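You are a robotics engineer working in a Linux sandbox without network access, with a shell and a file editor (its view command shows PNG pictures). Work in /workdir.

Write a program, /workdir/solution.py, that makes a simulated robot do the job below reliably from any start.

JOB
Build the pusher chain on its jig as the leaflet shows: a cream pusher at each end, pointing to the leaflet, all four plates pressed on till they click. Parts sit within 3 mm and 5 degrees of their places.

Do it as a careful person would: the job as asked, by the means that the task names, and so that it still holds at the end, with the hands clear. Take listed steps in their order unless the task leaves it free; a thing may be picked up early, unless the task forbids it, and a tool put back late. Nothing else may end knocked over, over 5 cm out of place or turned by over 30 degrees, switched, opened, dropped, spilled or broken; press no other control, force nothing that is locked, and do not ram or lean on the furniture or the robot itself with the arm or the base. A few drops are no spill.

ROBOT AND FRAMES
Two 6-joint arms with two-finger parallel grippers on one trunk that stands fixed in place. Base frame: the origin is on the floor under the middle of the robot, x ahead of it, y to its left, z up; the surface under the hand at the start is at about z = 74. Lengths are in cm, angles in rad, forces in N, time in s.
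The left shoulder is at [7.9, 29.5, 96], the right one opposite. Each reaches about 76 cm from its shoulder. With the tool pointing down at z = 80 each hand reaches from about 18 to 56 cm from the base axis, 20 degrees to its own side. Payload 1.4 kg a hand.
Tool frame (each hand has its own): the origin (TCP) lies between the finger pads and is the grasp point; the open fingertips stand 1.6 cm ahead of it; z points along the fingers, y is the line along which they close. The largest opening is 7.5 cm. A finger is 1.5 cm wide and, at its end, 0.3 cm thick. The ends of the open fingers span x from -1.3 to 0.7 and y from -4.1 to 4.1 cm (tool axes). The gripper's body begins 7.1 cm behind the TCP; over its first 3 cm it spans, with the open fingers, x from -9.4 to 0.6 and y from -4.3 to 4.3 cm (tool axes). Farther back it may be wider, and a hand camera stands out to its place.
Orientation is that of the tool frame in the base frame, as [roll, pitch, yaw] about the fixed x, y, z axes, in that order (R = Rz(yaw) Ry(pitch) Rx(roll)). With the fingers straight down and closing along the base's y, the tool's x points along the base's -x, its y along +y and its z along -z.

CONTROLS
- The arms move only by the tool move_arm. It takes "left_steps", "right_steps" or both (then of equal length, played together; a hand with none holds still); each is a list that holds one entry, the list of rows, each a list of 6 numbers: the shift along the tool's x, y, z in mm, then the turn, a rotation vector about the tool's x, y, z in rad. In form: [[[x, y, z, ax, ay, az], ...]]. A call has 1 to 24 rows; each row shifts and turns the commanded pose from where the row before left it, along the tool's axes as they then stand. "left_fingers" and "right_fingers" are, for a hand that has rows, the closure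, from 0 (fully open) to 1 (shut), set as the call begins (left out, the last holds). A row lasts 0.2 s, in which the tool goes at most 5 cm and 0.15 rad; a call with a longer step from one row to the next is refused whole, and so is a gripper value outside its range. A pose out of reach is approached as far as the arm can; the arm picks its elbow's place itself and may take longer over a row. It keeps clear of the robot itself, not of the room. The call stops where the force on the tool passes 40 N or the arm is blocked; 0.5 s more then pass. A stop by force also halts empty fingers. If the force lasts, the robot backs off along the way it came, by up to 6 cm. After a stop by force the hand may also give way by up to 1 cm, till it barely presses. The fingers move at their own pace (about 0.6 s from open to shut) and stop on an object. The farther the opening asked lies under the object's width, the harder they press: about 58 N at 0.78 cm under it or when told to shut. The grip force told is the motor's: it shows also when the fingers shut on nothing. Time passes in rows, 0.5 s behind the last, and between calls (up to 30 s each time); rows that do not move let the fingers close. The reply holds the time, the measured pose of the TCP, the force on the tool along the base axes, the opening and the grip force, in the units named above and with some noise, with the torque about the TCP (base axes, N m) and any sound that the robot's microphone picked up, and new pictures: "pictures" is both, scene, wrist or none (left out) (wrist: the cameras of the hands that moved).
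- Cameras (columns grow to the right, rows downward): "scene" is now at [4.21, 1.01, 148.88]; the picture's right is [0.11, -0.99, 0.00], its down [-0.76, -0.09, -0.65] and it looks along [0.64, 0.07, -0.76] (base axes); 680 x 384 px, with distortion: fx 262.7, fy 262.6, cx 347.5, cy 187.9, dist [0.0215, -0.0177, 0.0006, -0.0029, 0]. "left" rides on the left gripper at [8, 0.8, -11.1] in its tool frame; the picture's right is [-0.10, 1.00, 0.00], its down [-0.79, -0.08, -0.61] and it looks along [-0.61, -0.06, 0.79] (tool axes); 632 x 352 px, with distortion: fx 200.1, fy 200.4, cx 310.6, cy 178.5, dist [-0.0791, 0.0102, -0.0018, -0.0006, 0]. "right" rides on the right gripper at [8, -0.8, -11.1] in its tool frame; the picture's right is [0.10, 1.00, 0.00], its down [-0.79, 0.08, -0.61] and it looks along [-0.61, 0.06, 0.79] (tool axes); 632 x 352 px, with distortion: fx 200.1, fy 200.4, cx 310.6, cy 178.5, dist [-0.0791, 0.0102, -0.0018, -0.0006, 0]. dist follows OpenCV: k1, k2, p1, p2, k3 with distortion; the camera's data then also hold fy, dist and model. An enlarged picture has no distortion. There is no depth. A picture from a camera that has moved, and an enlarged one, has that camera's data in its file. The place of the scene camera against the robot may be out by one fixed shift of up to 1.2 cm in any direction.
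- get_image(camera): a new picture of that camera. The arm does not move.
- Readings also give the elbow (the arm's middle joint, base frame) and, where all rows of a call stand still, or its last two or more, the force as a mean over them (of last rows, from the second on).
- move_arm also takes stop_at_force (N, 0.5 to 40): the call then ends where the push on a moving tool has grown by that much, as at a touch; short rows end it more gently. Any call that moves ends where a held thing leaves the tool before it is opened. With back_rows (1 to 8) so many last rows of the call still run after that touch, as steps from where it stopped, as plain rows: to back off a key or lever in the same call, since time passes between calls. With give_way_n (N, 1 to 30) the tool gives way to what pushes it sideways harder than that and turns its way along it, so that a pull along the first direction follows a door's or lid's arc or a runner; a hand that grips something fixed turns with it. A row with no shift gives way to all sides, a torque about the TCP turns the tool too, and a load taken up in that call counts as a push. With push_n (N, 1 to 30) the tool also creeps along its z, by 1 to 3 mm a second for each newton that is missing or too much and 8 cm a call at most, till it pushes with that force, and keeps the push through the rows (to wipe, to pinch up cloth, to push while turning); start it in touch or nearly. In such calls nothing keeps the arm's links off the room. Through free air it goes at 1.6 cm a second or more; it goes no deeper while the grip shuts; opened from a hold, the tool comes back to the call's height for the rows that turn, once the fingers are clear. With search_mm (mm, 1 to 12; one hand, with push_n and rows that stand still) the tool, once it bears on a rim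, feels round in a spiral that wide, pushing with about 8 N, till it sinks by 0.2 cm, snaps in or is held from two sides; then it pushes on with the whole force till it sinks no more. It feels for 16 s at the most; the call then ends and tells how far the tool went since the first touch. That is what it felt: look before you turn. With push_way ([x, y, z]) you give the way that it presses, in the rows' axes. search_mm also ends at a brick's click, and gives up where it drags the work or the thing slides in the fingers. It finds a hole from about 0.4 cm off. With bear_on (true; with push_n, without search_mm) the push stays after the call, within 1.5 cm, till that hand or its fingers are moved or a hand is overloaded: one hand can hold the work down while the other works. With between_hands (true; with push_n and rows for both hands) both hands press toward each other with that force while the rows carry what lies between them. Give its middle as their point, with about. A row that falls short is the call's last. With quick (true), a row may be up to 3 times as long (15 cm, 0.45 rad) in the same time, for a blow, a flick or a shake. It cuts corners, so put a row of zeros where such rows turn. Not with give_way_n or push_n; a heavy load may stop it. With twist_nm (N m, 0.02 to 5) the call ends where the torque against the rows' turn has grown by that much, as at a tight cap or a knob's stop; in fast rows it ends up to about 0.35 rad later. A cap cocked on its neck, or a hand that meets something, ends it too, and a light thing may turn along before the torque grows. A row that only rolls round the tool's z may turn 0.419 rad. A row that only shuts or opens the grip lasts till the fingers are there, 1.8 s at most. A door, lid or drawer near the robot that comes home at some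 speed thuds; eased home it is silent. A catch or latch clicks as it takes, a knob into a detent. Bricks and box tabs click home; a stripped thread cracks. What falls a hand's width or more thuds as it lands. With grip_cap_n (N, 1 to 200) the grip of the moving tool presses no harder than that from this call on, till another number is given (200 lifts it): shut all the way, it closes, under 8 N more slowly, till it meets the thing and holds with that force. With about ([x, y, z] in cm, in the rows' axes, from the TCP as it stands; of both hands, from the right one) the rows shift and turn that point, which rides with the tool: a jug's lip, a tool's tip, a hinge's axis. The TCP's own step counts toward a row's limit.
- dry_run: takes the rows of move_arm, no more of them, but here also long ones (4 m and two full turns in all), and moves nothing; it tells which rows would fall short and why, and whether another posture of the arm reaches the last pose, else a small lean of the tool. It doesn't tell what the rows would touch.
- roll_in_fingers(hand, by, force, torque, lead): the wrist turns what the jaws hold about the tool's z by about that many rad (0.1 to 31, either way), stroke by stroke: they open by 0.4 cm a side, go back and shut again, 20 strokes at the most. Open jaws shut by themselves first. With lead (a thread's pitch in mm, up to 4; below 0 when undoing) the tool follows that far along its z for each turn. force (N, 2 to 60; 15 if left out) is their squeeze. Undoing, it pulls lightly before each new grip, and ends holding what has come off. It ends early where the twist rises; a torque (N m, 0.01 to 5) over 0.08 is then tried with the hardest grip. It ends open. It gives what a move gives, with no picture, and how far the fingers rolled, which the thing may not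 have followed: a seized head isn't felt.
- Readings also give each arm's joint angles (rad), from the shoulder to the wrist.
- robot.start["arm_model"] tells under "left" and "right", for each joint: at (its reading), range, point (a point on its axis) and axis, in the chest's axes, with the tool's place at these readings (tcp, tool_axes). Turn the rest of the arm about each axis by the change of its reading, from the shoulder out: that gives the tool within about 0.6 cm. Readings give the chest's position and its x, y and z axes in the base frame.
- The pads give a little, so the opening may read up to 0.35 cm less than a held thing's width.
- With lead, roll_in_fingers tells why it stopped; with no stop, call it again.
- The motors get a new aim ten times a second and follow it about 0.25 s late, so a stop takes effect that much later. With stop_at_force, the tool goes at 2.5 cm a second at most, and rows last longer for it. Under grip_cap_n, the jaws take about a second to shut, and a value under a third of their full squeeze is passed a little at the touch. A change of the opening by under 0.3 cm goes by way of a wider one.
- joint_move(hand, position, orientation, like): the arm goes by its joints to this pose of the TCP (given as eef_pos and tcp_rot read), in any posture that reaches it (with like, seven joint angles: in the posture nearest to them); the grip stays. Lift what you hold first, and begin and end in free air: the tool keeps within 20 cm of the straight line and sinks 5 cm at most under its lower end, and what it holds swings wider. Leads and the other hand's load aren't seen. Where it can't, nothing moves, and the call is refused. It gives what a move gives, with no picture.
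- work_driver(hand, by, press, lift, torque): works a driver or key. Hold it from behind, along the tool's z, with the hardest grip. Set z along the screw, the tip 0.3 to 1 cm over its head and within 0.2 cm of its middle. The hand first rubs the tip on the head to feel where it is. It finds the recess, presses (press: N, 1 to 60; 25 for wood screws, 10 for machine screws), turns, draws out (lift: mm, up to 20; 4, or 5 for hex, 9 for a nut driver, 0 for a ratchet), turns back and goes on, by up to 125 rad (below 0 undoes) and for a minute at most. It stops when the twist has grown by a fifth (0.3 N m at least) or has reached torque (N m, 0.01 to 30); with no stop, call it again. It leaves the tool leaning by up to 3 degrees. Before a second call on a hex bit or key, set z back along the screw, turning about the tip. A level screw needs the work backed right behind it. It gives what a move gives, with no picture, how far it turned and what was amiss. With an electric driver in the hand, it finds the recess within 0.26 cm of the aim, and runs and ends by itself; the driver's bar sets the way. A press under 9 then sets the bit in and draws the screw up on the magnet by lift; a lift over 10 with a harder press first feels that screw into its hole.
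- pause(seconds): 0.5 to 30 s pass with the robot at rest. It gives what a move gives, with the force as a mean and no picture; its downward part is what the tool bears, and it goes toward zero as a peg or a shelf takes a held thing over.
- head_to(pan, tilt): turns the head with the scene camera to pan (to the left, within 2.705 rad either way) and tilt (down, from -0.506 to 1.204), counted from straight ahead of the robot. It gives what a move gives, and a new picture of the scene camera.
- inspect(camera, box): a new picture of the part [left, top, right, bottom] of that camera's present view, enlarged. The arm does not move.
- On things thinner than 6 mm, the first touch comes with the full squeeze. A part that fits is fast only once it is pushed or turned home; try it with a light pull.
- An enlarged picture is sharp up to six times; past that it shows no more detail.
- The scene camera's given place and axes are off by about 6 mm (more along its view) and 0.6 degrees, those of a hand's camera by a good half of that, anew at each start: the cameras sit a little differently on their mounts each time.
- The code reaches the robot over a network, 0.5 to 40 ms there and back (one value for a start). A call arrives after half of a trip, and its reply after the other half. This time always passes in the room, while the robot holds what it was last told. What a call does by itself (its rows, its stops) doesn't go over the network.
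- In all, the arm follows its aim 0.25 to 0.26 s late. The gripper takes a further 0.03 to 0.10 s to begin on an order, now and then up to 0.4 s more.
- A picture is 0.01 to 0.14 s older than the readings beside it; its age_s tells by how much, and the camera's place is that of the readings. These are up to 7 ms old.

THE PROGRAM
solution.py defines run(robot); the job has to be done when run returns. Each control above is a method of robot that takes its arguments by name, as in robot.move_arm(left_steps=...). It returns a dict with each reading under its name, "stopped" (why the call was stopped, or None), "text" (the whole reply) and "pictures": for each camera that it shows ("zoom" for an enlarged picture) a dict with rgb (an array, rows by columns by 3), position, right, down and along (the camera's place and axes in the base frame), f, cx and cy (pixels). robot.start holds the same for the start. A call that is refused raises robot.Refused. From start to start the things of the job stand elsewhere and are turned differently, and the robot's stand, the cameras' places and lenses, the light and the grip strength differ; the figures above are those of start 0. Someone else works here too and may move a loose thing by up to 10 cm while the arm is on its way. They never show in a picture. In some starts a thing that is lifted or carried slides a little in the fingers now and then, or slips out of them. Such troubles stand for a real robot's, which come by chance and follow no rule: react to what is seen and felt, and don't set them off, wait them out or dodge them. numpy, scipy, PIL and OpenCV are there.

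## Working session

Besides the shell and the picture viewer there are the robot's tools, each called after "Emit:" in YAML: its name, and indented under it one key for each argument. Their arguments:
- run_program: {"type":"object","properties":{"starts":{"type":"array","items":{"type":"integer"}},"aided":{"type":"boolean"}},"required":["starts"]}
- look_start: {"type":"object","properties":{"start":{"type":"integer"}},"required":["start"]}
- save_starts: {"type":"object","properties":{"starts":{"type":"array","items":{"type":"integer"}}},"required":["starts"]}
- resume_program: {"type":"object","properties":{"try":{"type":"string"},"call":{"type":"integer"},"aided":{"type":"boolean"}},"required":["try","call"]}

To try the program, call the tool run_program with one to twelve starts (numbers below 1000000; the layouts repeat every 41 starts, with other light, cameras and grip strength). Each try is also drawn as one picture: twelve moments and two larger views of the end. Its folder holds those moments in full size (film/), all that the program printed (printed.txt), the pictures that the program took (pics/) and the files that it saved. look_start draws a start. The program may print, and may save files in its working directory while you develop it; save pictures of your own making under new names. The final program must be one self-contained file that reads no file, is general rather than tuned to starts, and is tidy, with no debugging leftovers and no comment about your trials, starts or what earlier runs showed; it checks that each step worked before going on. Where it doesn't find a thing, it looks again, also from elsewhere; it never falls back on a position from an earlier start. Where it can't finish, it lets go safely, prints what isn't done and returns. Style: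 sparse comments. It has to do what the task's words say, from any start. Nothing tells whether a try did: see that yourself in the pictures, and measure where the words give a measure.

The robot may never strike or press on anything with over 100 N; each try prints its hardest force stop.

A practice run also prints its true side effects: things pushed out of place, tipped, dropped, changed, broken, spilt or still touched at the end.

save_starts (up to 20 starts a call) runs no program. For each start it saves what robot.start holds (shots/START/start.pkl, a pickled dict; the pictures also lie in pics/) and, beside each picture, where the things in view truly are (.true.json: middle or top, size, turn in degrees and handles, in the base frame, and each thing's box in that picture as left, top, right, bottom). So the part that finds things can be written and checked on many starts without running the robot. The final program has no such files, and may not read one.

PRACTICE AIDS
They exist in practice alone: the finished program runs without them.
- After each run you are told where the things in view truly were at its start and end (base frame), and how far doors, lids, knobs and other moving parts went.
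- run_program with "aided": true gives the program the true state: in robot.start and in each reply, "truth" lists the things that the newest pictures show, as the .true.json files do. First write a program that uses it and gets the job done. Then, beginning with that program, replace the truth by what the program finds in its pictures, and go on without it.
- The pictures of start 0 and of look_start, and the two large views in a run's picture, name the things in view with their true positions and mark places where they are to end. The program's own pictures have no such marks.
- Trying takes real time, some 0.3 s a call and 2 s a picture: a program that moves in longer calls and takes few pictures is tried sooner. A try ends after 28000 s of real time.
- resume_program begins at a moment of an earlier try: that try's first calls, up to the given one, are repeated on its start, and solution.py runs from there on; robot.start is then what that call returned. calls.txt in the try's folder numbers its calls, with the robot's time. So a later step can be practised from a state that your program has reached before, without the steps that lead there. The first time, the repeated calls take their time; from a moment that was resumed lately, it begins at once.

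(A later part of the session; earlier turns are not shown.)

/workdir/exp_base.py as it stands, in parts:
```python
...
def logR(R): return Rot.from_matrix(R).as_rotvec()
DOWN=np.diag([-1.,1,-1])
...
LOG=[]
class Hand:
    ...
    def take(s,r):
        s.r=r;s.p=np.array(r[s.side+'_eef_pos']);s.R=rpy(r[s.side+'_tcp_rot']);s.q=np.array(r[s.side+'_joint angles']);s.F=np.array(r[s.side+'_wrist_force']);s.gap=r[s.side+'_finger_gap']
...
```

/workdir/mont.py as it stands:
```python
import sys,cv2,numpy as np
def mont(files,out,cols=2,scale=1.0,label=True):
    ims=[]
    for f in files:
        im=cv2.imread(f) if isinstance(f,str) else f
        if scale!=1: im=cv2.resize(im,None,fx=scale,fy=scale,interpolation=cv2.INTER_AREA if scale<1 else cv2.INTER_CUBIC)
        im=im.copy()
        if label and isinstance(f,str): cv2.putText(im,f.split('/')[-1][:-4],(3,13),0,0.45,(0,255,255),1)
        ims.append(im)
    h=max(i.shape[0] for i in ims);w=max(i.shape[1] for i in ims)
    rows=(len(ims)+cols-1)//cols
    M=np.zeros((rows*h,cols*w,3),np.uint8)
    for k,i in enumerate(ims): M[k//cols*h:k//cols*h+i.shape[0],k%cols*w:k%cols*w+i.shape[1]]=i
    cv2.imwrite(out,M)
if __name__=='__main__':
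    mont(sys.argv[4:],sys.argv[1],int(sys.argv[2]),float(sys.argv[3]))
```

```bash
cd /workdir; cut -c1-190 runs/004_start0/printed.txt | head -100 | sed 's/  */ /g; s/gap 7.5.*//'; ls runs/004_start0/pics | grep png
```

```text
start t 0.0 cmd [ 32.68 22.49 100.06] err [0. 0. 0.] rot [0. 0. 0.] F [ 0. 0.3 -0.1] q [0.243 0.178 0. 1.548 1.408 1.583 0.241] 
zero t 0.8 cmd [ 32.68 22.49 100.06] err [0.01 0.04 0. ] rot [0. 0. 0.] F [-0.9 0. 0.2] q [0.241 0.178 0. 1.548 1.408 1.583 0.241] 
zero t 1.5 cmd [ 32.68 22.49 100.06] err [0.01 0.04 0. ] rot [0. 0. 0.] F [ 0.3 -0.3 0.3] q [0.241 0.178 0. 1.548 1.408 1.583 0.241] 
zero t 2.2 cmd [ 32.68 22.49 100.06] err [0.01 0.04 0. ] rot [0. 0. 0.] F [-0.2 -0.3 0. ] q [0.241 0.178 0. 1.548 1.408 1.583 0.241] 
t: 2.2
left_eef_pos: [32.69, 22.53, 100.06]
left_tcp_rot: [3.131, 0.01, -3.142]
left_wrist_force: [-0.2, -0.3, 0.0]
left_mean force: [-0.15, -0.07, -0.09]
left_moment: [0.02, 0.01, 0.04]
left_finger_gap: 7.51
left_grip_force: 0.0
left_joint angles: [0.241, 0.178, 0.0, 1.548, 1.408, 1.583, 0.241]
left_elbow: [12.52, 28.4, 121.99]
right_eef_pos: [28.97, -41.9, 96.8]
right_tcp_rot: [-3.131, -0.005, 3.139]
right_wrist_force: [0.3, 0.8, -0.6]
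right_mean force: [0.22, 0.12, -0.45]
right_moment: [-0.01, 0.03, 0.0]
right_finger_gap: 7.51
right_grip_force: 0.1
right_joint angles: [-0.405, 0.101, 0.0, 1.768, 1.274, 1.583, -0.401]
right_elbow: [10.31, -31.79, 122.29]
left joints allow a turn about the tool's z of: [2.443, -1.92]
chest position: [0.0, 0.01, 95.99]
chest axes: [[1.0, 0.0, 0.0], [0.0, 1.0, 0.0], [0.0, 0.0, 1.0]]
head pan, tilt: [0.113, 0.869]
dict_keys(['stopped', 'text', 't', 'left_eef_pos', 'left_tcp_rot', 'left_wrist_force', 'left_mean force', 'left_moment', 'left_finger_gap', 'left_grip_force', 'left_joint angles', 'left_elbo
move t 4.1 cmd [45. 10. 90.] err [0.14 0.24 0.29] rot [-0.208 -0.802 -0.322] F [-5.8 2.6 -1.5] q [0.428 0.878 0. 0.873 1.377 1.573 0.422] 
zero t 4.8 cmd [45. 10. 90.] err [0.14 0.23 0.25] rot [-0.208 -0.687 -0.322] F [-3.9 2.4 -1.2] q [0.428 0.88 0. 0.871 1.377 1.573 0.422] 
zero t 5.5 cmd [45. 10. 90.] err [0.15 0.23 0.25] rot [-0.208 -0.687 -0.322] F [-4.1 2. -0.8] q [0.428 0.88 0. 0.871 1.377 1.573 0.422] 
zero t 6.3 cmd [45. 10. 90.] err [0.15 0.22 0.25] rot [-0.208 -0.687 -0.322] F [-3.7 2.2 -0.6] q [0.428 0.88 0. 0.871 1.377 1.573 0.422] 
[0.1, 0, 0] t 7.0 cmd [45.1 10. 90. ] err [0.13 0.24 0.25] rot [-0.207 -0.572 -0.321] F [-4.3 1.6 -1.5] q [0.426 0.888 0. 0.857 1.386 1.573 0.421] 
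[0.1, 0, 0] t 7.7 cmd [45.2 10. 90. ] err [0.06 0.16 0.27] rot [-0.207 -0.572 -0.321] F [-4. 2.2 0.3] q [0.428 0.892 0. 0.848 1.389 1.573 0.421] 
[0.1, 0, 0] t 8.4 cmd [45.3 10. 90. ] err [0.1 0.19 0.32] rot [-0.207 -0.572 -0.321] F [-4.5 3.3 -0.4] q [0.426 0.899 0. 0.834 1.398 1.573 0.421] 
[0.1, 0, 0] t 9.1 cmd [45.4 10. 90. ] err [0.06 0.17 0.31] rot [-0.092 -0.573 -0.206] F [-4.5 2.6 -1.3] q [0.426 0.908 0. 0.82 1.405 1.573 0.421] 
[0.1, 0, 0] t 9.8 cmd [45.5 10. 90. ] err [0.07 0.15 0.34] rot [-0.092 -0.573 -0.206] F [-4.3 1.8 -1. ] q [0.424 0.915 0. 0.806 1.412 1.573 0.421] 
[0.1, 0, 0] t 10.6 cmd [45.6 10. 90. ] err [0.11 0.11 0.26] rot [-0.207 -0.573 -0.207] F [-5.3 1.5 -1. ] q [0.424 0.92 0. 0.796 1.414 1.573 0.421] 
[0.1, 0, 0] t 11.3 cmd [45.7 10. 90. ] err [0.12 0.05 0.32] rot [-0.207 -0.573 -0.207] F [-4.5 2.1 -1.7] q [0.424 0.929 0. 0.78 1.421 1.573 0.421] 
[0.1, 0, 0] t 12.0 cmd [45.8 10. 90. ] err [0.12 0.02 0.33] rot [-0.207 -0.573 -0.207] F [-4.9 1.8 -1.4] q [0.424 0.939 0. 0.761 1.431 1.573 0.421] 
[-0.1, 0, 0] t 12.7 cmd [45.7 10. 90. ] err [0.24 0. 0.33] rot [-0.207 -0.687 -0.207] F [ 1.4 -1.4 0.1] q [0.424 0.939 0. 0.759 1.431 1.573 0.421] 
[-0.1, 0, 0] t 13.4 cmd [45.6 10. 90. ] err [-0.05 0.13 -0.37] rot [ 0.322 0.515 -0.322] F [ 5.9 -2.9 1. ] q [0.426 0.941 0. 0.789 1.422 1.573 0.421] 
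[-0.1, 0, 0] t 14.2 cmd [45.5 10. 90. ] err [-0.03 0.17 -0.57] rot [ 0.437 0.686 -0.323] F [ 3.8 -2. 0.5] q [0.426 0.941 0. 0.798 1.419 1.573 0.421] 
[-0.1, 0, 0] t 14.9 cmd [45.4 10. 90. ] err [ 0.02 0.16 -0.62] rot [ 0.494 0.686 -0.323] F [ 4.9 -2.3 0.7] q [0.426 0.941 0. 0.801 1.415 1.573 0.421] 
[-0.1, 0, 0] t 15.6 cmd [45.3 10. 90. ] err [-0. 0.17 -0.64] rot [ 0.495 0.801 -0.324] F [ 4.5 -1.8 0.3] q [0.428 0.934 0. 0.812 1.412 1.573 0.421] 
[-0.1, 0, 0] t 16.3 cmd [45.2 10. 90. ] err [-0.01 0.21 -0.61] rot [ 0.495 0.801 -0.324] F [ 4.7 -1.7 0.2] q [0.428 0.925 0. 0.827 1.407 1.573 0.422] 
[-0.1, 0, 0] t 17.0 cmd [45.1 10. 90. ] err [ 0.08 0.21 -0.61] rot [ 0.495 0.915 -0.324] F [ 4.3 -1.2 0.6] q [0.428 0.925 0. 0.827 1.407 1.573 0.422] 
[-0.1, 0, 0] t 17.7 cmd [45. 10. 90.] err [ 0.04 0.27 -0.66] rot [ 0.495 0.801 -0.324] F [ 4.1 -2.2 0.6] q [0.428 0.915 0. 0.848 1.395 1.573 0.422] 
[0, 0.1, 0] t 18.4 cmd [45. 10.1 90. ] err [ 0.02 0.2 -0.64] rot [ 0.495 0.801 -0.324] F [ 4. -2.5 0.6] q [0.428 0.911 0. 0.852 1.393 1.573 0.421] 
[0, 0.1, 0] t 19.2 cmd [45. 10.2 90. ] err [-0.06 0.17 -0.61] rot [ 0.495 0.801 -0.324] F [ 4. -1. 1.1] q [0.426 0.908 0. 0.86 1.391 1.573 0.421] 
[0, 0.1, 0] t 19.9 cmd [45. 10.3 90. ] err [-0.04 0.12 -0.61] rot [ 0.494 0.916 -0.21 ] F [ 4.6 -2.5 0.1] q [0.424 0.908 0. 0.86 1.391 1.573 0.421] 
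[0, 0.1, 0] t 20.6 cmd [45. 10.4 90. ] err [-0.06 0.12 -0.59] rot [ 0.493 0.802 -0.095] F [ 4.2 -1.8 -0.3] q [0.422 0.904 0. 0.867 1.388 1.573 0.421] 
[0, 0.1, 0] t 21.3 cmd [45. 10.5 90. ] err [-0.08 0.07 -0.57] rot [ 0.493 0.802 -0.095] F [ 4.1 -1.3 -0.2] q [0.422 0.901 0. 0.871 1.386 1.573 0.421] 
[0, 0.1, 0] t 22.0 cmd [45. 10.6 90. ] err [-0.12 0.08 -0.61] rot [ 0.493 0.802 -0.095] F [ 4.7 -2.8 1.4] q [0.421 0.894 0. 0.883 1.381 1.573 0.419] 
[0, 0.1, 0] t 22.8 cmd [45. 10.7 90. ] err [-0.08 0.05 -0.62] rot [ 0.493 0.802 -0.095] F [ 5.9 -3.4 1. ] q [0.419 0.894 0. 0.885 1.379 1.573 0.417] 
[0, 0.1, 0] t 23.5 cmd [45. 10.8 90. ] err [-0.17 0.02 -0.64] rot [ 0.493 0.802 -0.095] F [ 4. -2.8 0.6] q [0.419 0.887 0. 0.899 1.372 1.573 0.417] 
[0, -0.1, 0] t 24.2 cmd [45. 10.7 90. ] err [-0.22 0.12 -0.65] rot [ 0.493 0.916 -0.095] F [ 0.1 -0.5 -2.1] q [0.419 0.887 0. 0.901 1.374 1.573 0.417] 
[0, -0.1, 0] t 24.9 cmd [45. 10.6 90. ] err [-0.08 0.13 -0.44] rot [ 0.264 0.515 -0.092] F [ 1.9 -0.7 -0.8] q [0.419 0.885 0. 0.892 1.374 1.573 0.417] 
[0, -0.1, 0] t 25.6 cmd [45. 10.5 90. ] err [-0.08 0.17 -0.45] rot [ 0.264 0.515 -0.092] F [-0.3 0. -0.3] q [0.421 0.885 0. 0.892 1.374 1.573 0.419] 
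[0, -0.1, 0] t 26.3 cmd [45. 10.4 90. ] err [-0.07 0.17 -0.37] rot [ 0.321 0.286 -0.207] F [-1.3 1.2 -0.1] q [0.422 0.885 0. 0.888 1.375 1.573 0.419] 
[0, -0.1, 0] t 27.1 cmd [45. 10.3 90. ] err [0.1 0.18 0.03] rot [-0.024 -0.229 -0.32 ] F [-2.3 0.5 -1.7] q [0.422 0.885 0. 0.873 1.382 1.573 0.419] 
[0, -0.1, 0] t 27.8 cmd [45. 10.2 90. ] err [0.1 0.23 0.05] rot [-0.024 -0.229 -0.32 ] F [-0.2 0.7 -0.1] q [0.424 0.885 0. 0.873 1.381 1.573 0.419] 
[0, -0.1, 0] t 28.5 cmd [45. 10.1 90. ] err [0.1 0.34 0.04] rot [-0.024 -0.229 -0.32 ] F [-1.3 1.1 0.1] q [0.424 0.885 0. 0.873 1.382 1.573 0.419] 
[0, -0.1, 0] t 29.2 cmd [45. 10. 90.] err [0.12 0.37 0.2 ] rot [-0.092 -0.401 -0.321] F [-3.5 1.6 -0.4] q [0.424 0.885 0. 0.866 1.384 1.573 0.419] 
[0, 0, 0.1] t 29.9 cmd [45. 10. 90.1] err [0.15 0.35 0.23] rot [-0.092 -0.401 -0.321] F [-3.2 2.6 -1. ] q [0.424 0.885 0. 0.86 1.389 1.573 0.419] 
[0, 0, 0.1] t 30.6 cmd [45. 10. 90.2] err [0.2 0.27 0.25] rot [-0.093 -0.515 -0.321] F [-7.4 4.2 -1.2] q [0.426 0.888 0. 0.85 1.395 1.573 0.421] 
[0, 0, 0.1] t 31.4 cmd [45. 10. 90.3] err [0.21 0.29 0.29] rot [-0.093 -0.515 -0.321] F [-2.5 2.5 -1.2] q [0.426 0.887 0. 0.845 1.4 1.573 0.421] 
[0, 0, 0.1] t 32.1 cmd [45. 10. 90.4] err [0.11 0.31 0.2 ] rot [-0.092 -0.401 -0.321] F [-2.9 1.6 -1.3] q [0.426 0.887 0. 0.845 1.401 1.573 0.421] 
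[0, 0, 0.1] t 32.8 cmd [45. 10. 90.5] err [0.11 0.3 0.1 ] rot [-0.092 -0.401 -0.321] F [-3.4 2.1 -0.4] q [0.426 0.887 0. 0.845 1.401 1.573 0.421] 
[0, 0, 0.1] t 33.5 cmd [45. 10. 90.6] err [0.13 0.27 0.19] rot [-0.092 -0.401 -0.321] F [-6.3 3.9 -0.9] q [0.426 0.888 0. 0.836 1.41 1.573 0.421] 
[0, 0, 0.1] t 34.2 cmd [45. 10. 90.7] err [0.11 0.29 0.12] rot [-0.092 -0.401 -0.321] F [-3.2 1.3 -0.8] q [0.426 0.888 0. 0.834 1.412 1.573 0.421] 
[0, 0, 0.1] t 34.9 cmd [45. 10. 90.8] err [0.2 0.24 0.31] rot [-0.208 -0.63 -0.322] F [-2.8 1.3 -2.2] q [0.426 0.888 0. 0.82 1.421 1.573 0.421] 
[0, 0, -0.1] t 35.7 cmd [45. 10. 90.7] err [0.22 0.23 0.4 ] rot [-0.208 -0.687 -0.322] F [-3.1 1.3 -0.5] q [0.426 0.888 0. 0.82 1.419 1.573 0.421] 
[0, 0, -0.1] t 36.4 cmd [45. 10. 90.6] err [0.19 0.19 0.4 ] rot [-0.208 -0.63 -0.322] F [ 1.3 -0.5 0.4] q [0.428 0.89 0. 0.824 1.417 1.573 0.422] 
[0, 0, -0.1] t 37.1 cmd [45. 10. 90.5] err [0.18 0.19 0.49] rot [-0.208 -0.63 -0.322] F [ 1.7 -0.3 0.9] q [0.428 0.89 0. 0.824 1.417 1.573 0.422] 
[0, 0, -0.1] t 37.8 cmd [45. 10. 90.4] err [0.19 0.18 0.57] rot [-0.208 -0.63 -0.322] F [-0.2 0.2 0.1] q [0.428 0.89 0. 0.824 1.417 1.573 0.422] 
[0, 0, -0.1] t 38.5 cmd [45. 10. 90.3] err [0.21 0.15 0.6 ] rot [-0.208 -0.63 -0.322] F [ 0.5 -0.2 0.2] q [0.428 0.89 0. 0.827 1.414 1.573 0.422] 
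[0, 0, -0.1] t 39.2 cmd [45. 10. 90.2] err [0.08 0.25 0.33] rot [ 0.033 -0.229 -0.32 ] F [ 2.7 -1.9 0.6] q [0.428 0.89 0. 0.841 1.405 1.573 0.422] 
[0, 0, -0.1] t 40.0 cmd [45. 10. 90.1] err [0.06 0.26 0.24] rot [ 0.033 -0.229 -0.32 ] F [ 0.9 -1.3 1.5] q [0.428 0.892 0. 0.848 1.4 1.573 0.422] 
[0, 0, -0.1] t 40.7 cmd [45. 10. 90.] err [0.08 0.25 0.33] rot [ 0.033 -0.229 -0.32 ] F [ 0.9 -0.2 0.7] q [0.428 0.892 0. 0.848 1.398 1.573 0.422] 
low t 41.6 cmd [50. 2. 84.] err [-0.08 3.32 3.66] rot [-3.587 -7.1 -0.313] F [-5.9 3.5 -1.1] q [0.473 1.169 0. 0.414 1.419 1.573 0.468] 
t: 41.6
left_eef_pos: [49.92, 5.32, 87.66]
left_tcp_rot: [-3.079, 0.124, 3.14]
left_wrist_force: [-5.9, 3.5, -1.1]
left_moment: [-0.23, -0.5, -0.06]
left_finger_gap: 7.51
left_grip_force: 0.0
left_joint angles: [0.473, 1.169, 0.0, 0.414, 1.419, 1.573, 0.468]
left_elbow: [29.38, 17.99, 106.29]
left hand out of reach, approached as far as the arm can: row 2 (row 2: joint 4 at its end (1 is at the shoulder); short by 0.6 cm and 0.0 rad)
right_eef_pos: [28.97, -41.9, 96.8]
right_tcp_rot: [-3.131, -0.005, 3.139]
right_wrist_force: [0.6, -0.5, -0.1]
right_moment: [-0.02, -0.03, -0.02]
right_finger_gap: 7.51
right_grip_force: 0.1
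right_joint angles: [-0.405, 0.101, 0.0, 1.768, 1.274, 1.583, -0.401]
right_elbow: [10.31, -31.79, 122.29]
left joints allow a turn about the tool's z of: [0.0, -1.571]
000_left.png
000_right.png
000_scene.png
064_left.png
064_scene.png
065_zoom.png
066_zoom.png
067_zoom.png
068_left.png
068_scene.png
069_zoom.png
070_zoom.png
```

```bash
cd /workdir; P=runs/004_start0/pics; python3 mont.py tmp/a.png 2 1 $P/064_left.png $P/068_scene.png $P/065_zoom.png $P/066_zoom.png $P/069_zoom.png $P/070_zoom.png; cat $P/069_zoom.json; cat $P/068_left.json
```

```text
{"position": [40.72, 6.43, 96.76], "right": [0.1024, 0.9933, -0.0539], "down": [0.6975, -0.0331, 0.7157], "along": [0.7092, -0.1109, -0.6963], "f": 1183.2, "cx": 316.2, "cy": 288.8, "age_s": 0.052}{"position": [40.72, 6.43, 96.76], "right": [0.1024, 0.9933, -0.0539], "down": [0.6975, -0.0331, 0.7157], "along": [0.7092, -0.1109, -0.6963], "f": 200.1, "cx": 310.6, "cy": 178.5, "fy": 200.4, "dist": [-0.0791, 0.0102, -0.0018, -0.0006, 0], "model": "radial", "age_s": 0.055}
```

View /workdir/tmp/a.png

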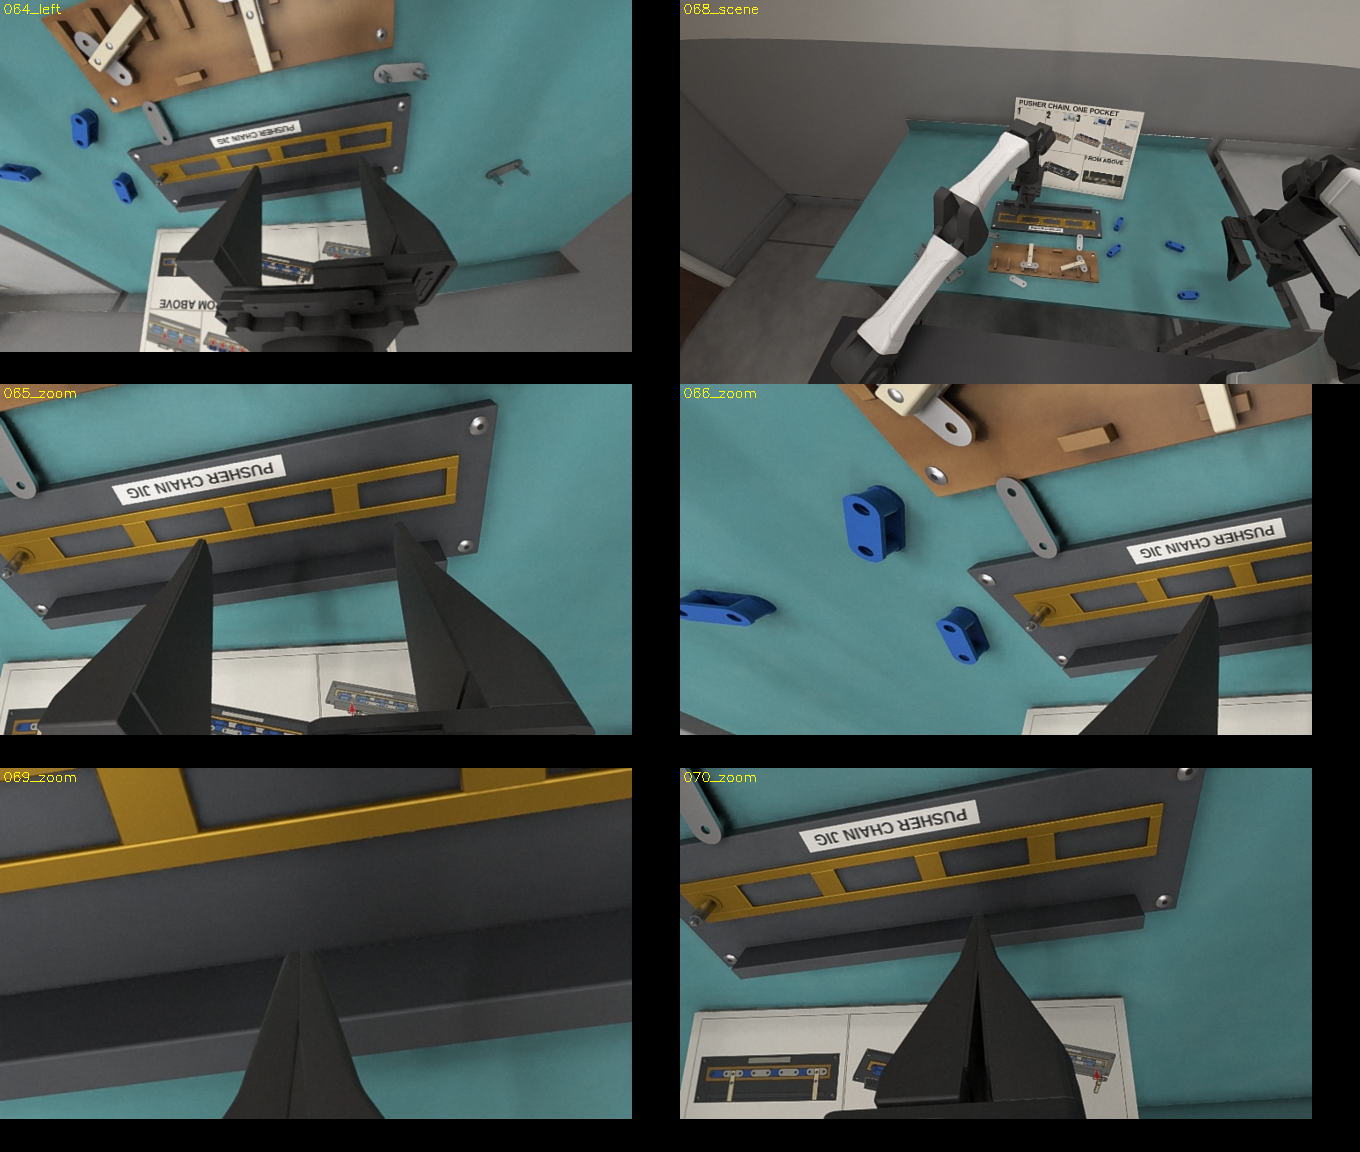

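```bash
cd /workdir; cat > kin.py <<'E'
SIGN={'left':-1.,'right':1.}
QLO=np.array([-2.5,-1.5,0.43,-1.53,0.1,-2.05]);QHI=np.array([3.,2.05,3.0,1.53,3.05,2.05])
def Ry(a): c,s=np.cos(a),np.sin(a);return np.array([[c,0,s],[0,1,0],[-s,0,c]])
def Rx(a): c,s=np.cos(a),np.sin(a);return np.array([[1,0,0],[0,c,-s],[0,s,c]])
def Rz(a): c,s=np.cos(a),np.sin(a);return np.array([[c,-s,0],[s,c,0],[0,0,1]])
def fk(side,q,full=False):
    s=SIGN[side];R=Rz(s*q[0]);p=np.array([6.,-30*s,96.]);P=[p];A=[np.array([0,0,s])]
    p=p+R@[2.,0,0];P.append(p);A.append(R[:,1]);R=R@Ry(q[1])
    p=p+R@[0,0,26.4];P.append(p);A.append(R[:,1]);R=R@Ry(q[2])
    p=p+R@[-6.,0,24.5];P.append(p);A.append(R[:,1]);R=R@Ry(q[3])
    p=p+R@[0,0,7.4];P.append(p);A.append(s*R[:,0]);R=R@Rx(s*(q[4]-np.pi/2))
    P.append(p);A.append(s*R[:,2]);R=R@Rz(s*q[5]);p=p+R@[4.41,0,16.65]
    if full: return p,R,np.array(P),np.array(A)
    return p,R
def ik(side,p,R):
    s=SIGN[side];W=p-R@[4.41,0,16.65]-[6.,-30*s,96.]
    yaw=np.arctan2(W[1],W[0]);M=Rz(-yaw)@R
    b=-np.arcsin(np.clip(M[1,2],-1,1));pitch=np.arctan2(M[0,2],M[2,2])%(2*np.pi);roll=np.arctan2(M[1,0],M[1,1])
    r=np.hypot(W[0],W[1])-2-7.4*np.sin(pitch);h=W[2]-7.4*np.cos(pitch)
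    l1,l2,o=26.4,np.hypot(24.5,6),np.arctan2(6,24.5)
    c=(r*r+h*h-l1*l1-l2*l2)/(2*l1*l2)
    e=np.arccos(np.clip(c,-1,1)) if c<1 else -np.sqrt(2*(c-1))
    ee=max(e,0);q2=np.arctan2(r,h)-np.arctan2(l2*np.sin(ee),l1+l2*np.cos(ee))
    return np.array([s*yaw,q2,e+o,pitch-q2-ee-o,np.pi/2+s*b,s*roll])
def margin(q): return min((q-QLO).min(),(QHI-q).min())
E
cat > t1.py <<'E'
exec(open('exp_base.py').read());exec(open('kin.py').read())
for st in range(0,20,3):
    d=pickle.load(open(f'shots/{st}/start.pkl','rb'))
    for side in SIGN:
        m=d['arm_model'][side];q=np.delete(m['at'],2);p,R=fk(side,q)
        print(R.T@(p-[0,0,96]-m['tcp']),np.abs(R.T-m['tool_axes']).max().round(4),np.abs(ik(side,p,R)-q).max().round(5))
def tool(yaw,pitch,roll=0): return Rz(yaw)@Rx(roll)@DOWN@Ry(pitch)
d2r=np.radians
print('left arm; width grasp: cheapest (xdir,pitch,roll); lengthwise pitch')
for x in [42,46,50,53,56,58]:
  row=[]
  for y in [12,6,2,-2,-6,-10]:
    best=None
    for roll in sorted(range(-40,41,2),key=abs):
        for pitch in sorted(range(-30,26,5),key=abs):
            for yaw in (90,-90):
                R=tool(d2r(yaw),d2r(pitch),d2r(roll))
                if min(margin(ik('left',np.array([x,y,z]),R)) for z in (78.5,81))>0.04: best=(yaw,pitch,roll);break
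            if best:break
        if best:break
    b2=None
    for pitch in sorted(range(-50,26,2),key=abs):
        if min(margin(ik('left',np.array([x,y,z]),tool(0,d2r(pitch)))) for z in (78.5,81))>0.04: b2=pitch;break
    row.append(f'{str(best):16s}L{str(b2):5s}')
  print(x,'|'.join(row))
E
python3 t1.py
```

```text
[ 0.007 -0.004  0.024] 0.0001 0.0
[ 0.013 -0.004  0.019] 0.0001 0.0
[ 0.013 -0.002  0.024] 0.0001 0.0
[0.01  0.003 0.018] 0.0001 0.0
[ 0.008 -0.003  0.017] 0.0001 0.0
[0.011 0.002 0.018] 0.0001 0.0
[0.01  0.001 0.014] 0.0001 0.0
[0.011 0.006 0.018] 0.0003 0.0
[ 0.006 -0.004  0.018] 0.0001 0.0
[0.005 0.008 0.023] 0.0001 0.0
[0.009 0.005 0.023] 0.0001 0.0
[ 0.01  -0.001  0.02 ] 0.0001 0.0
[0.013 0.004 0.018] 0.0001 0.0
[ 0.008 -0.003  0.021] 0.0001 0.0
left arm; width grasp: cheapest (xdir,pitch,roll); lengthwise pitch
42 (90, 0, 0)      L0    |(-90, 0, 0)     L0    |(-90, 0, 0)     L0    |(-90, 0, 0)     L0    |(-90, -10, 0)   L-6   |(-90, -15, 0)   L-16  
46 (90, 0, 0)      L0    |(-90, 0, 0)     L0    |(-90, 0, 0)     L-2   |(-90, -10, 0)   L-8   |(-90, -20, 0)   L-16  |(-90, -25, 0)   L-26  
50 (90, 0, 0)      L0    |(90, 0, 0)      L-6   |(-90, -10, 0)   L-10  |(-90, -20, 0)   L-18  |(-90, -30, 0)   L-24  |(-90, -30, 6)   L-34  
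53 (90, 0, 0)      L-6   |(90, 0, 0)      L-12  |(90, 10, 0)     L-18  |(-90, -30, 0)   L-24  |(-90, -30, 6)   L-32  |(-90, -30, 12)  L-40  
56 (90, 0, 0)      L-14  |(90, 10, 0)     L-20  |(90, 20, 0)     L-24  |(90, 25, 0)     L-30  |(-90, -30, 14)  L-38  |(-90, -30, 20)  L-46  
58 (90, 15, 0)     L-18  |(90, 25, 0)     L-24  |(90, 25, -2)    L-28  |(90, 25, -6)    L-36  |(-90, -30, 18)  L-42  |(-90, -30, 26)  LNone 
```

```bash
cd /workdir; sed -i 's/4\.41,0,16\.65/4.4,0,16.63/g' kin.py
cat > e2.py <<'E'
def tool(yaw,pitch,roll=0): return Rz(np.radians(yaw))@Rx(np.radians(roll))@DOWN@Ry(np.radians(pitch))
def goq(H,p,R,**kw):
    q0=ik(H.side,H.cp,H.cR);q1=ik(H.side,np.array(p,float),R)
    assert margin(q1)>0,(p,q1)
    n=max(2,int(max(np.linalg.norm(H.cp-p)/2.5,np.abs(q1-q0).max()/0.08,np.linalg.norm(logR(H.cR.T@R))/0.09))+1)
    rows=[];cp,cR=H.cp,H.cR
    for k in range(1,n+1):
        pk,Rk=fk(H.side,q0+(q1-q0)*k/n)
        rows.append([float(x) for x in (*(cR.T@(pk-cp)*10),*logR(cR.T@Rk))]);cp,cR=pk,Rk
    rows+=[[0.]*6]*2
    for i in range(0,len(rows),24):
        a={H.side+'_steps':[rows[i:i+24]]}
        if 'fingers' in kw:a[H.side+'_fingers']=kw['fingers']
        r=H.robot.move_arm(**a);H.take(r)
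        if r['stopped'] or 'reach' in r['text']:print('STOP',r['text'])
    H.cp,H.cR=cp,cR;H.qc=q1
def snap(H,tag,target=None,half=4.,cam=None):
    cam=cam or H.side
    r=H.robot.get_image(camera=cam);P=r['pictures'][cam]
    e=dict(tag=tag,side=H.side,r={k:v for k,v in H.r.items() if k not in('pictures','truth')},qc=H.qc,pic=P)
    if target is not None:
        v=np.array(target)-P['position'];c=np.array([v@P['right'],v@P['down'],v@P['along']])
        n=c[:2]/c[2];r2=n@n;n=n*(1+P['dist'][0]*r2+P['dist'][1]*r2*r2);u=n*P['f']+[P['cx'],P['cy']];h=half/c[2]*P['f']
        b=[max(0,u[0]-h),max(0,u[1]-h*.56),min(632,u[0]+h),min(352,u[1]+h*.56)]
        e['zoom']=H.robot.inspect(camera=cam,box=[int(x) for x in b])['pictures']['zoom']
    LOG.append(e)
def run(robot):
    L=Hand(robot,'left');R=Hand(robot,'right')
    rng=np.random.default_rng(0)
    goq(L,[40,18,90],tool(0,0))
    for tag,H,c,views in [('pin',L,[46,16.8,75.4],[(0,0,82),(0,-35,82),(80,-30,82),(80,20,83)]),('plate',L,[32.1,6.8,74.2],[(-20,20,82),(-20,-25,82)]),('pusher',L,[39.3,4,76.3],[(0,20,84),(0,-30,84),(-90,-30,84),(80,0,84)]),
                          ('jigL',L,[52,10,75.5],[(0,-20,84),(60,15,84)])]:
        for yaw,pitch,z in views:
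            T=tool(yaw,pitch);d=T@[-.61,0,.79];p=np.array(c)-d*(z-c[2]-2)/abs(d[2])*0.55+T@[-1.5,0,0];p[2]=max(p[2],z-1)
            if margin(ik(H.side,p,T))<0:print('skip',tag,yaw,pitch);continue
            goq(H,[p[0],p[1],p[2]+1],T);snap(H,tag,c,7)
    for k in range(45):
        while True:
            p=rng.uniform([36,-6,84],[54,26,93]);T=tool(rng.uniform(-110,95),rng.uniform(-25,20),rng.uniform(-8,8))
            cp=p+T@[8,0,-11.1];v=np.array([48,0,75])-cp
            if margin(ik('left',p,T))>0.03 and v@(T@[-.61,0,.79])/np.linalg.norm(v)>0.87:break
        goq(L,p,T);snap(L,'cal')
    goq(L,[35,35,92],tool(0,0))
    goq(R,[38,-22,90],tool(0,0))
    for tag,H,c,views in [('inner',R,[44.2,-21.2,74.9],[(0,20,82),(40,-35,82),(-50,-30,82)]),('jigR',R,[50,-14,76],[(0,-35,84),(-60,15,84)])]:
        for yaw,pitch,z in views:
            T=tool(yaw,pitch);d=T@[-.61,0,.79];p=np.array(c)-d*(z-c[2]-2)/abs(d[2])*0.55+T@[-1.5,0,0];p[2]=max(p[2],z-1)
            if margin(ik(H.side,p,T))<0:print('skip',tag,yaw,pitch);continue
            goq(H,[p[0],p[1],p[2]+1],T);snap(H,tag,c,7)
    goq(R,[36,-8,90],tool(-90,0),fingers=0.7)
    goq(L,[36,10,88],tool(-90+180,20));goq(L,[33,12,92],tool(90,20))
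    goq(L,[26,-0,96],tool(0,0)) if 0 else None
    pickle.dump(LOG,open('log.pkl','wb'))
E
python3 - <<'E'
s=open('/workdir/e2.py').read()
a=s.index("    goq(R,[36,-8,90]");b=s.index("    pickle.dump")
s=s[:a]+"""    goq(R,[38,-4,86],tool(-80,0),fingers=0.)
    goq(L,[28,14,86],tool(-60,-10));snap(L,'finger',[38,-4,87],9)
    goq(R,[38,-4,86],tool(-40,0),fingers=0.);snap(L,'finger',[38,-4,86],6)
    goq(R,[38,-4,86],tool(20,0),fingers=0.);snap(L,'finger',[38,-4,86],6)
    goq(R,[38,-4,86],tool(30,0),fingers=1.);snap(L,'finger',[38,-4,86],6)
"""+s[b:]
open('/workdir/e2.py','w').write(s)
E
cat exp_base.py kin.py e2.py > solution.py
```

```text
(no output)
```

Emit:
run_program:
  starts: [0]

```text
start 0: the program crashed; ended at 47 s after 33 calls; force stops 0; side effects: none; picture: runs/005_start0/film.png
truly, at the start (base frame, cm): pin link middle [31.7, 25.1, 75.4], turned 135.0 degrees; inner link middle [47.7, -40.1, 74.9], turned 69.0 degrees; pin link middle [46.0, 16.8, 75.4], turned 84.0 degrees; inner link middle [44.2, -21.2, 74.9], turned -47.0 degrees; pin link middle [38.1, 37.5, 75.4], turned -14.0 degrees; inner link middle [54.1, -23.8, 74.9], turned 153.0 degrees; pin link middle [62.4, 34.4, 75.4], turned -69.0 degrees; inner link middle [32.9, -39.9, 74.9], turned -83.0 degrees; pusher plate middle [39.3, 4.0, 76.3], turned -90.0 degrees; plain plate middle [32.1, 6.8, 74.2], turned 69.0 degrees; plain plate middle [45.8, -10.8, 75.1], turned 177.0 degrees; pusher plate middle [37.5, -8.5, 76.2], turned 21.0 degrees
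truly, at the end (base frame, cm): pin link middle [31.7, 25.1, 75.4], turned 135.0 degrees; inner link middle [47.7, -40.1, 74.9], turned 69.0 degrees; pin link middle [46.0, 16.8, 75.4], turned 84.0 degrees; inner link middle [44.2, -21.2, 74.9], turned -47.0 degrees; pin link middle [38.1, 37.5, 75.4], turned -14.0 degrees; inner link middle [54.1, -23.8, 74.9], turned 153.0 degrees; pin link middle [62.4, 34.4, 75.4], turned -69.0 degrees; inner link middle [32.9, -39.9, 74.9], turned -83.0 degrees; pusher plate middle [39.3, 4.0, 76.3], turned -90.0 degrees; plain plate middle [32.1, 6.8, 74.2], turned 69.0 degrees; plain plate middle [45.8, -10.8, 75.1], turned 177.0 degrees; pusher plate middle [37.5, -8.5, 76.2], turned 21.0 degrees; leaflet middle [76.9, -6.8, 87.3], turned -97.0 degrees
skip pusher 0 20
Traceback (most recent call last):
  File "solution.py", line 94, in run
    goq(H,[p[0],p[1],p[2]+1],T);snap(H,tag,c,7)
    ~~~^^^^^^^^^^^^^^^^^^^^^^^^
  File "solution.py", line 62, in goq
    assert margin(q1)>0,(p,q1)
           ^^^^^^^^^^^^
AssertionError: ([np.float64(51.97768472014468), np.float64(9.961348801505473), np.float64(84.0)], array([0.246, 1.278, 0.425, 1.511, 1.319, 1.284]))
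```

```bash
cd /workdir; sed -i 's/p\[2\]=max(p\[2\],z-1)/p[2]=max(p[2],z-1)+1/; s/goq(H,\[p\[0\],p\[1\],p\[2\]+1\],T)/goq(H,p,T)/; s/(60,15,84)/(80,22,83)/' e2.py; cat exp_base.py kin.py e2.py > solution.py
cat > fake.py <<'E'
import pickle,numpy as np,sys
exec(open('solution.py').read())
class F:
    start=pickle.load(open('shots/0/start.pkl','rb'))
    def __getattr__(s,n):
        def f(**k):
            d=dict(s.start);d['pictures']=dict(d['pictures']);d['pictures']['zoom']=None
            if n=='get_image': d['pictures'][k['camera']]=dict(d['pictures']['scene'])
            return d
        return f
run(F())
E
python3 fake.py; rm -f log.pkl
```

```text
skip pusher 0 20
skip inner 0 20
```

Emit:
run_program:
  starts: [0]
  aided: true

```text
start 0: the program ran to its end; ended at 268 s after 164 calls; force stops 0; side effects: none; picture: runs/006_start0/film.png
truly, at the start (base frame, cm): pin link middle [31.7, 25.1, 75.4], turned 135.0 degrees; inner link middle [47.7, -40.1, 74.9], turned 69.0 degrees; pin link middle [46.0, 16.8, 75.4], turned 84.0 degrees; inner link middle [44.2, -21.2, 74.9], turned -47.0 degrees; pin link middle [38.1, 37.5, 75.4], turned -14.0 degrees; inner link middle [54.1, -23.8, 74.9], turned 153.0 degrees; pin link middle [62.4, 34.4, 75.4], turned -69.0 degrees; inner link middle [32.9, -39.9, 74.9], turned -83.0 degrees; pusher plate middle [39.3, 4.0, 76.3], turned -90.0 degrees; plain plate middle [32.1, 6.8, 74.2], turned 69.0 degrees; plain plate middle [45.8, -10.8, 75.1], turned 177.0 degrees; pusher plate middle [37.5, -8.5, 76.2], turned 21.0 degrees
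truly, at the end (base frame, cm): pin link middle [31.7, 25.1, 75.4], turned 135.0 degrees; inner link middle [47.7, -40.1, 74.9], turned 69.0 degrees; pin link middle [46.0, 16.8, 75.4], turned 84.0 degrees; inner link middle [44.2, -21.2, 74.9], turned -47.0 degrees; pin link middle [38.1, 37.5, 75.4], turned -14.0 degrees; inner link middle [54.1, -23.8, 74.9], turned 153.0 degrees; pin link middle [62.4, 34.4, 75.4], turned -69.0 degrees; pusher plate middle [39.3, 4.0, 76.3], turned -90.0 degrees; plain plate middle [32.1, 6.8, 74.2], turned 69.0 degrees; plain plate middle [45.8, -10.8, 75.1], turned 177.0 degrees; pusher plate middle [37.5, -8.5, 76.2], turned 21.0 degrees; leaflet middle [76.9, -6.8, 87.3], turned -97.0 degrees
skip pusher 0 20
skip inner 0 20
```

```bash
cd /workdir; python3 - <<'E'
import pickle,cv2
from mont import mont
L=pickle.load(open('runs/006_start0/log.pkl','rb'))
Z=[]
for i,e in enumerate(L):
    if 'zoom' in e:
        im=e['zoom']['rgb'][:,:,::-1].copy();cv2.putText(im,str(i),(5,20),0,.7,(0,255,255),2);Z.append(im)
print(len(Z))
mont(Z[:10],'tmp/a.png',2);mont(Z[10:],'tmp/b.png',2)
E
```

```text
19
```

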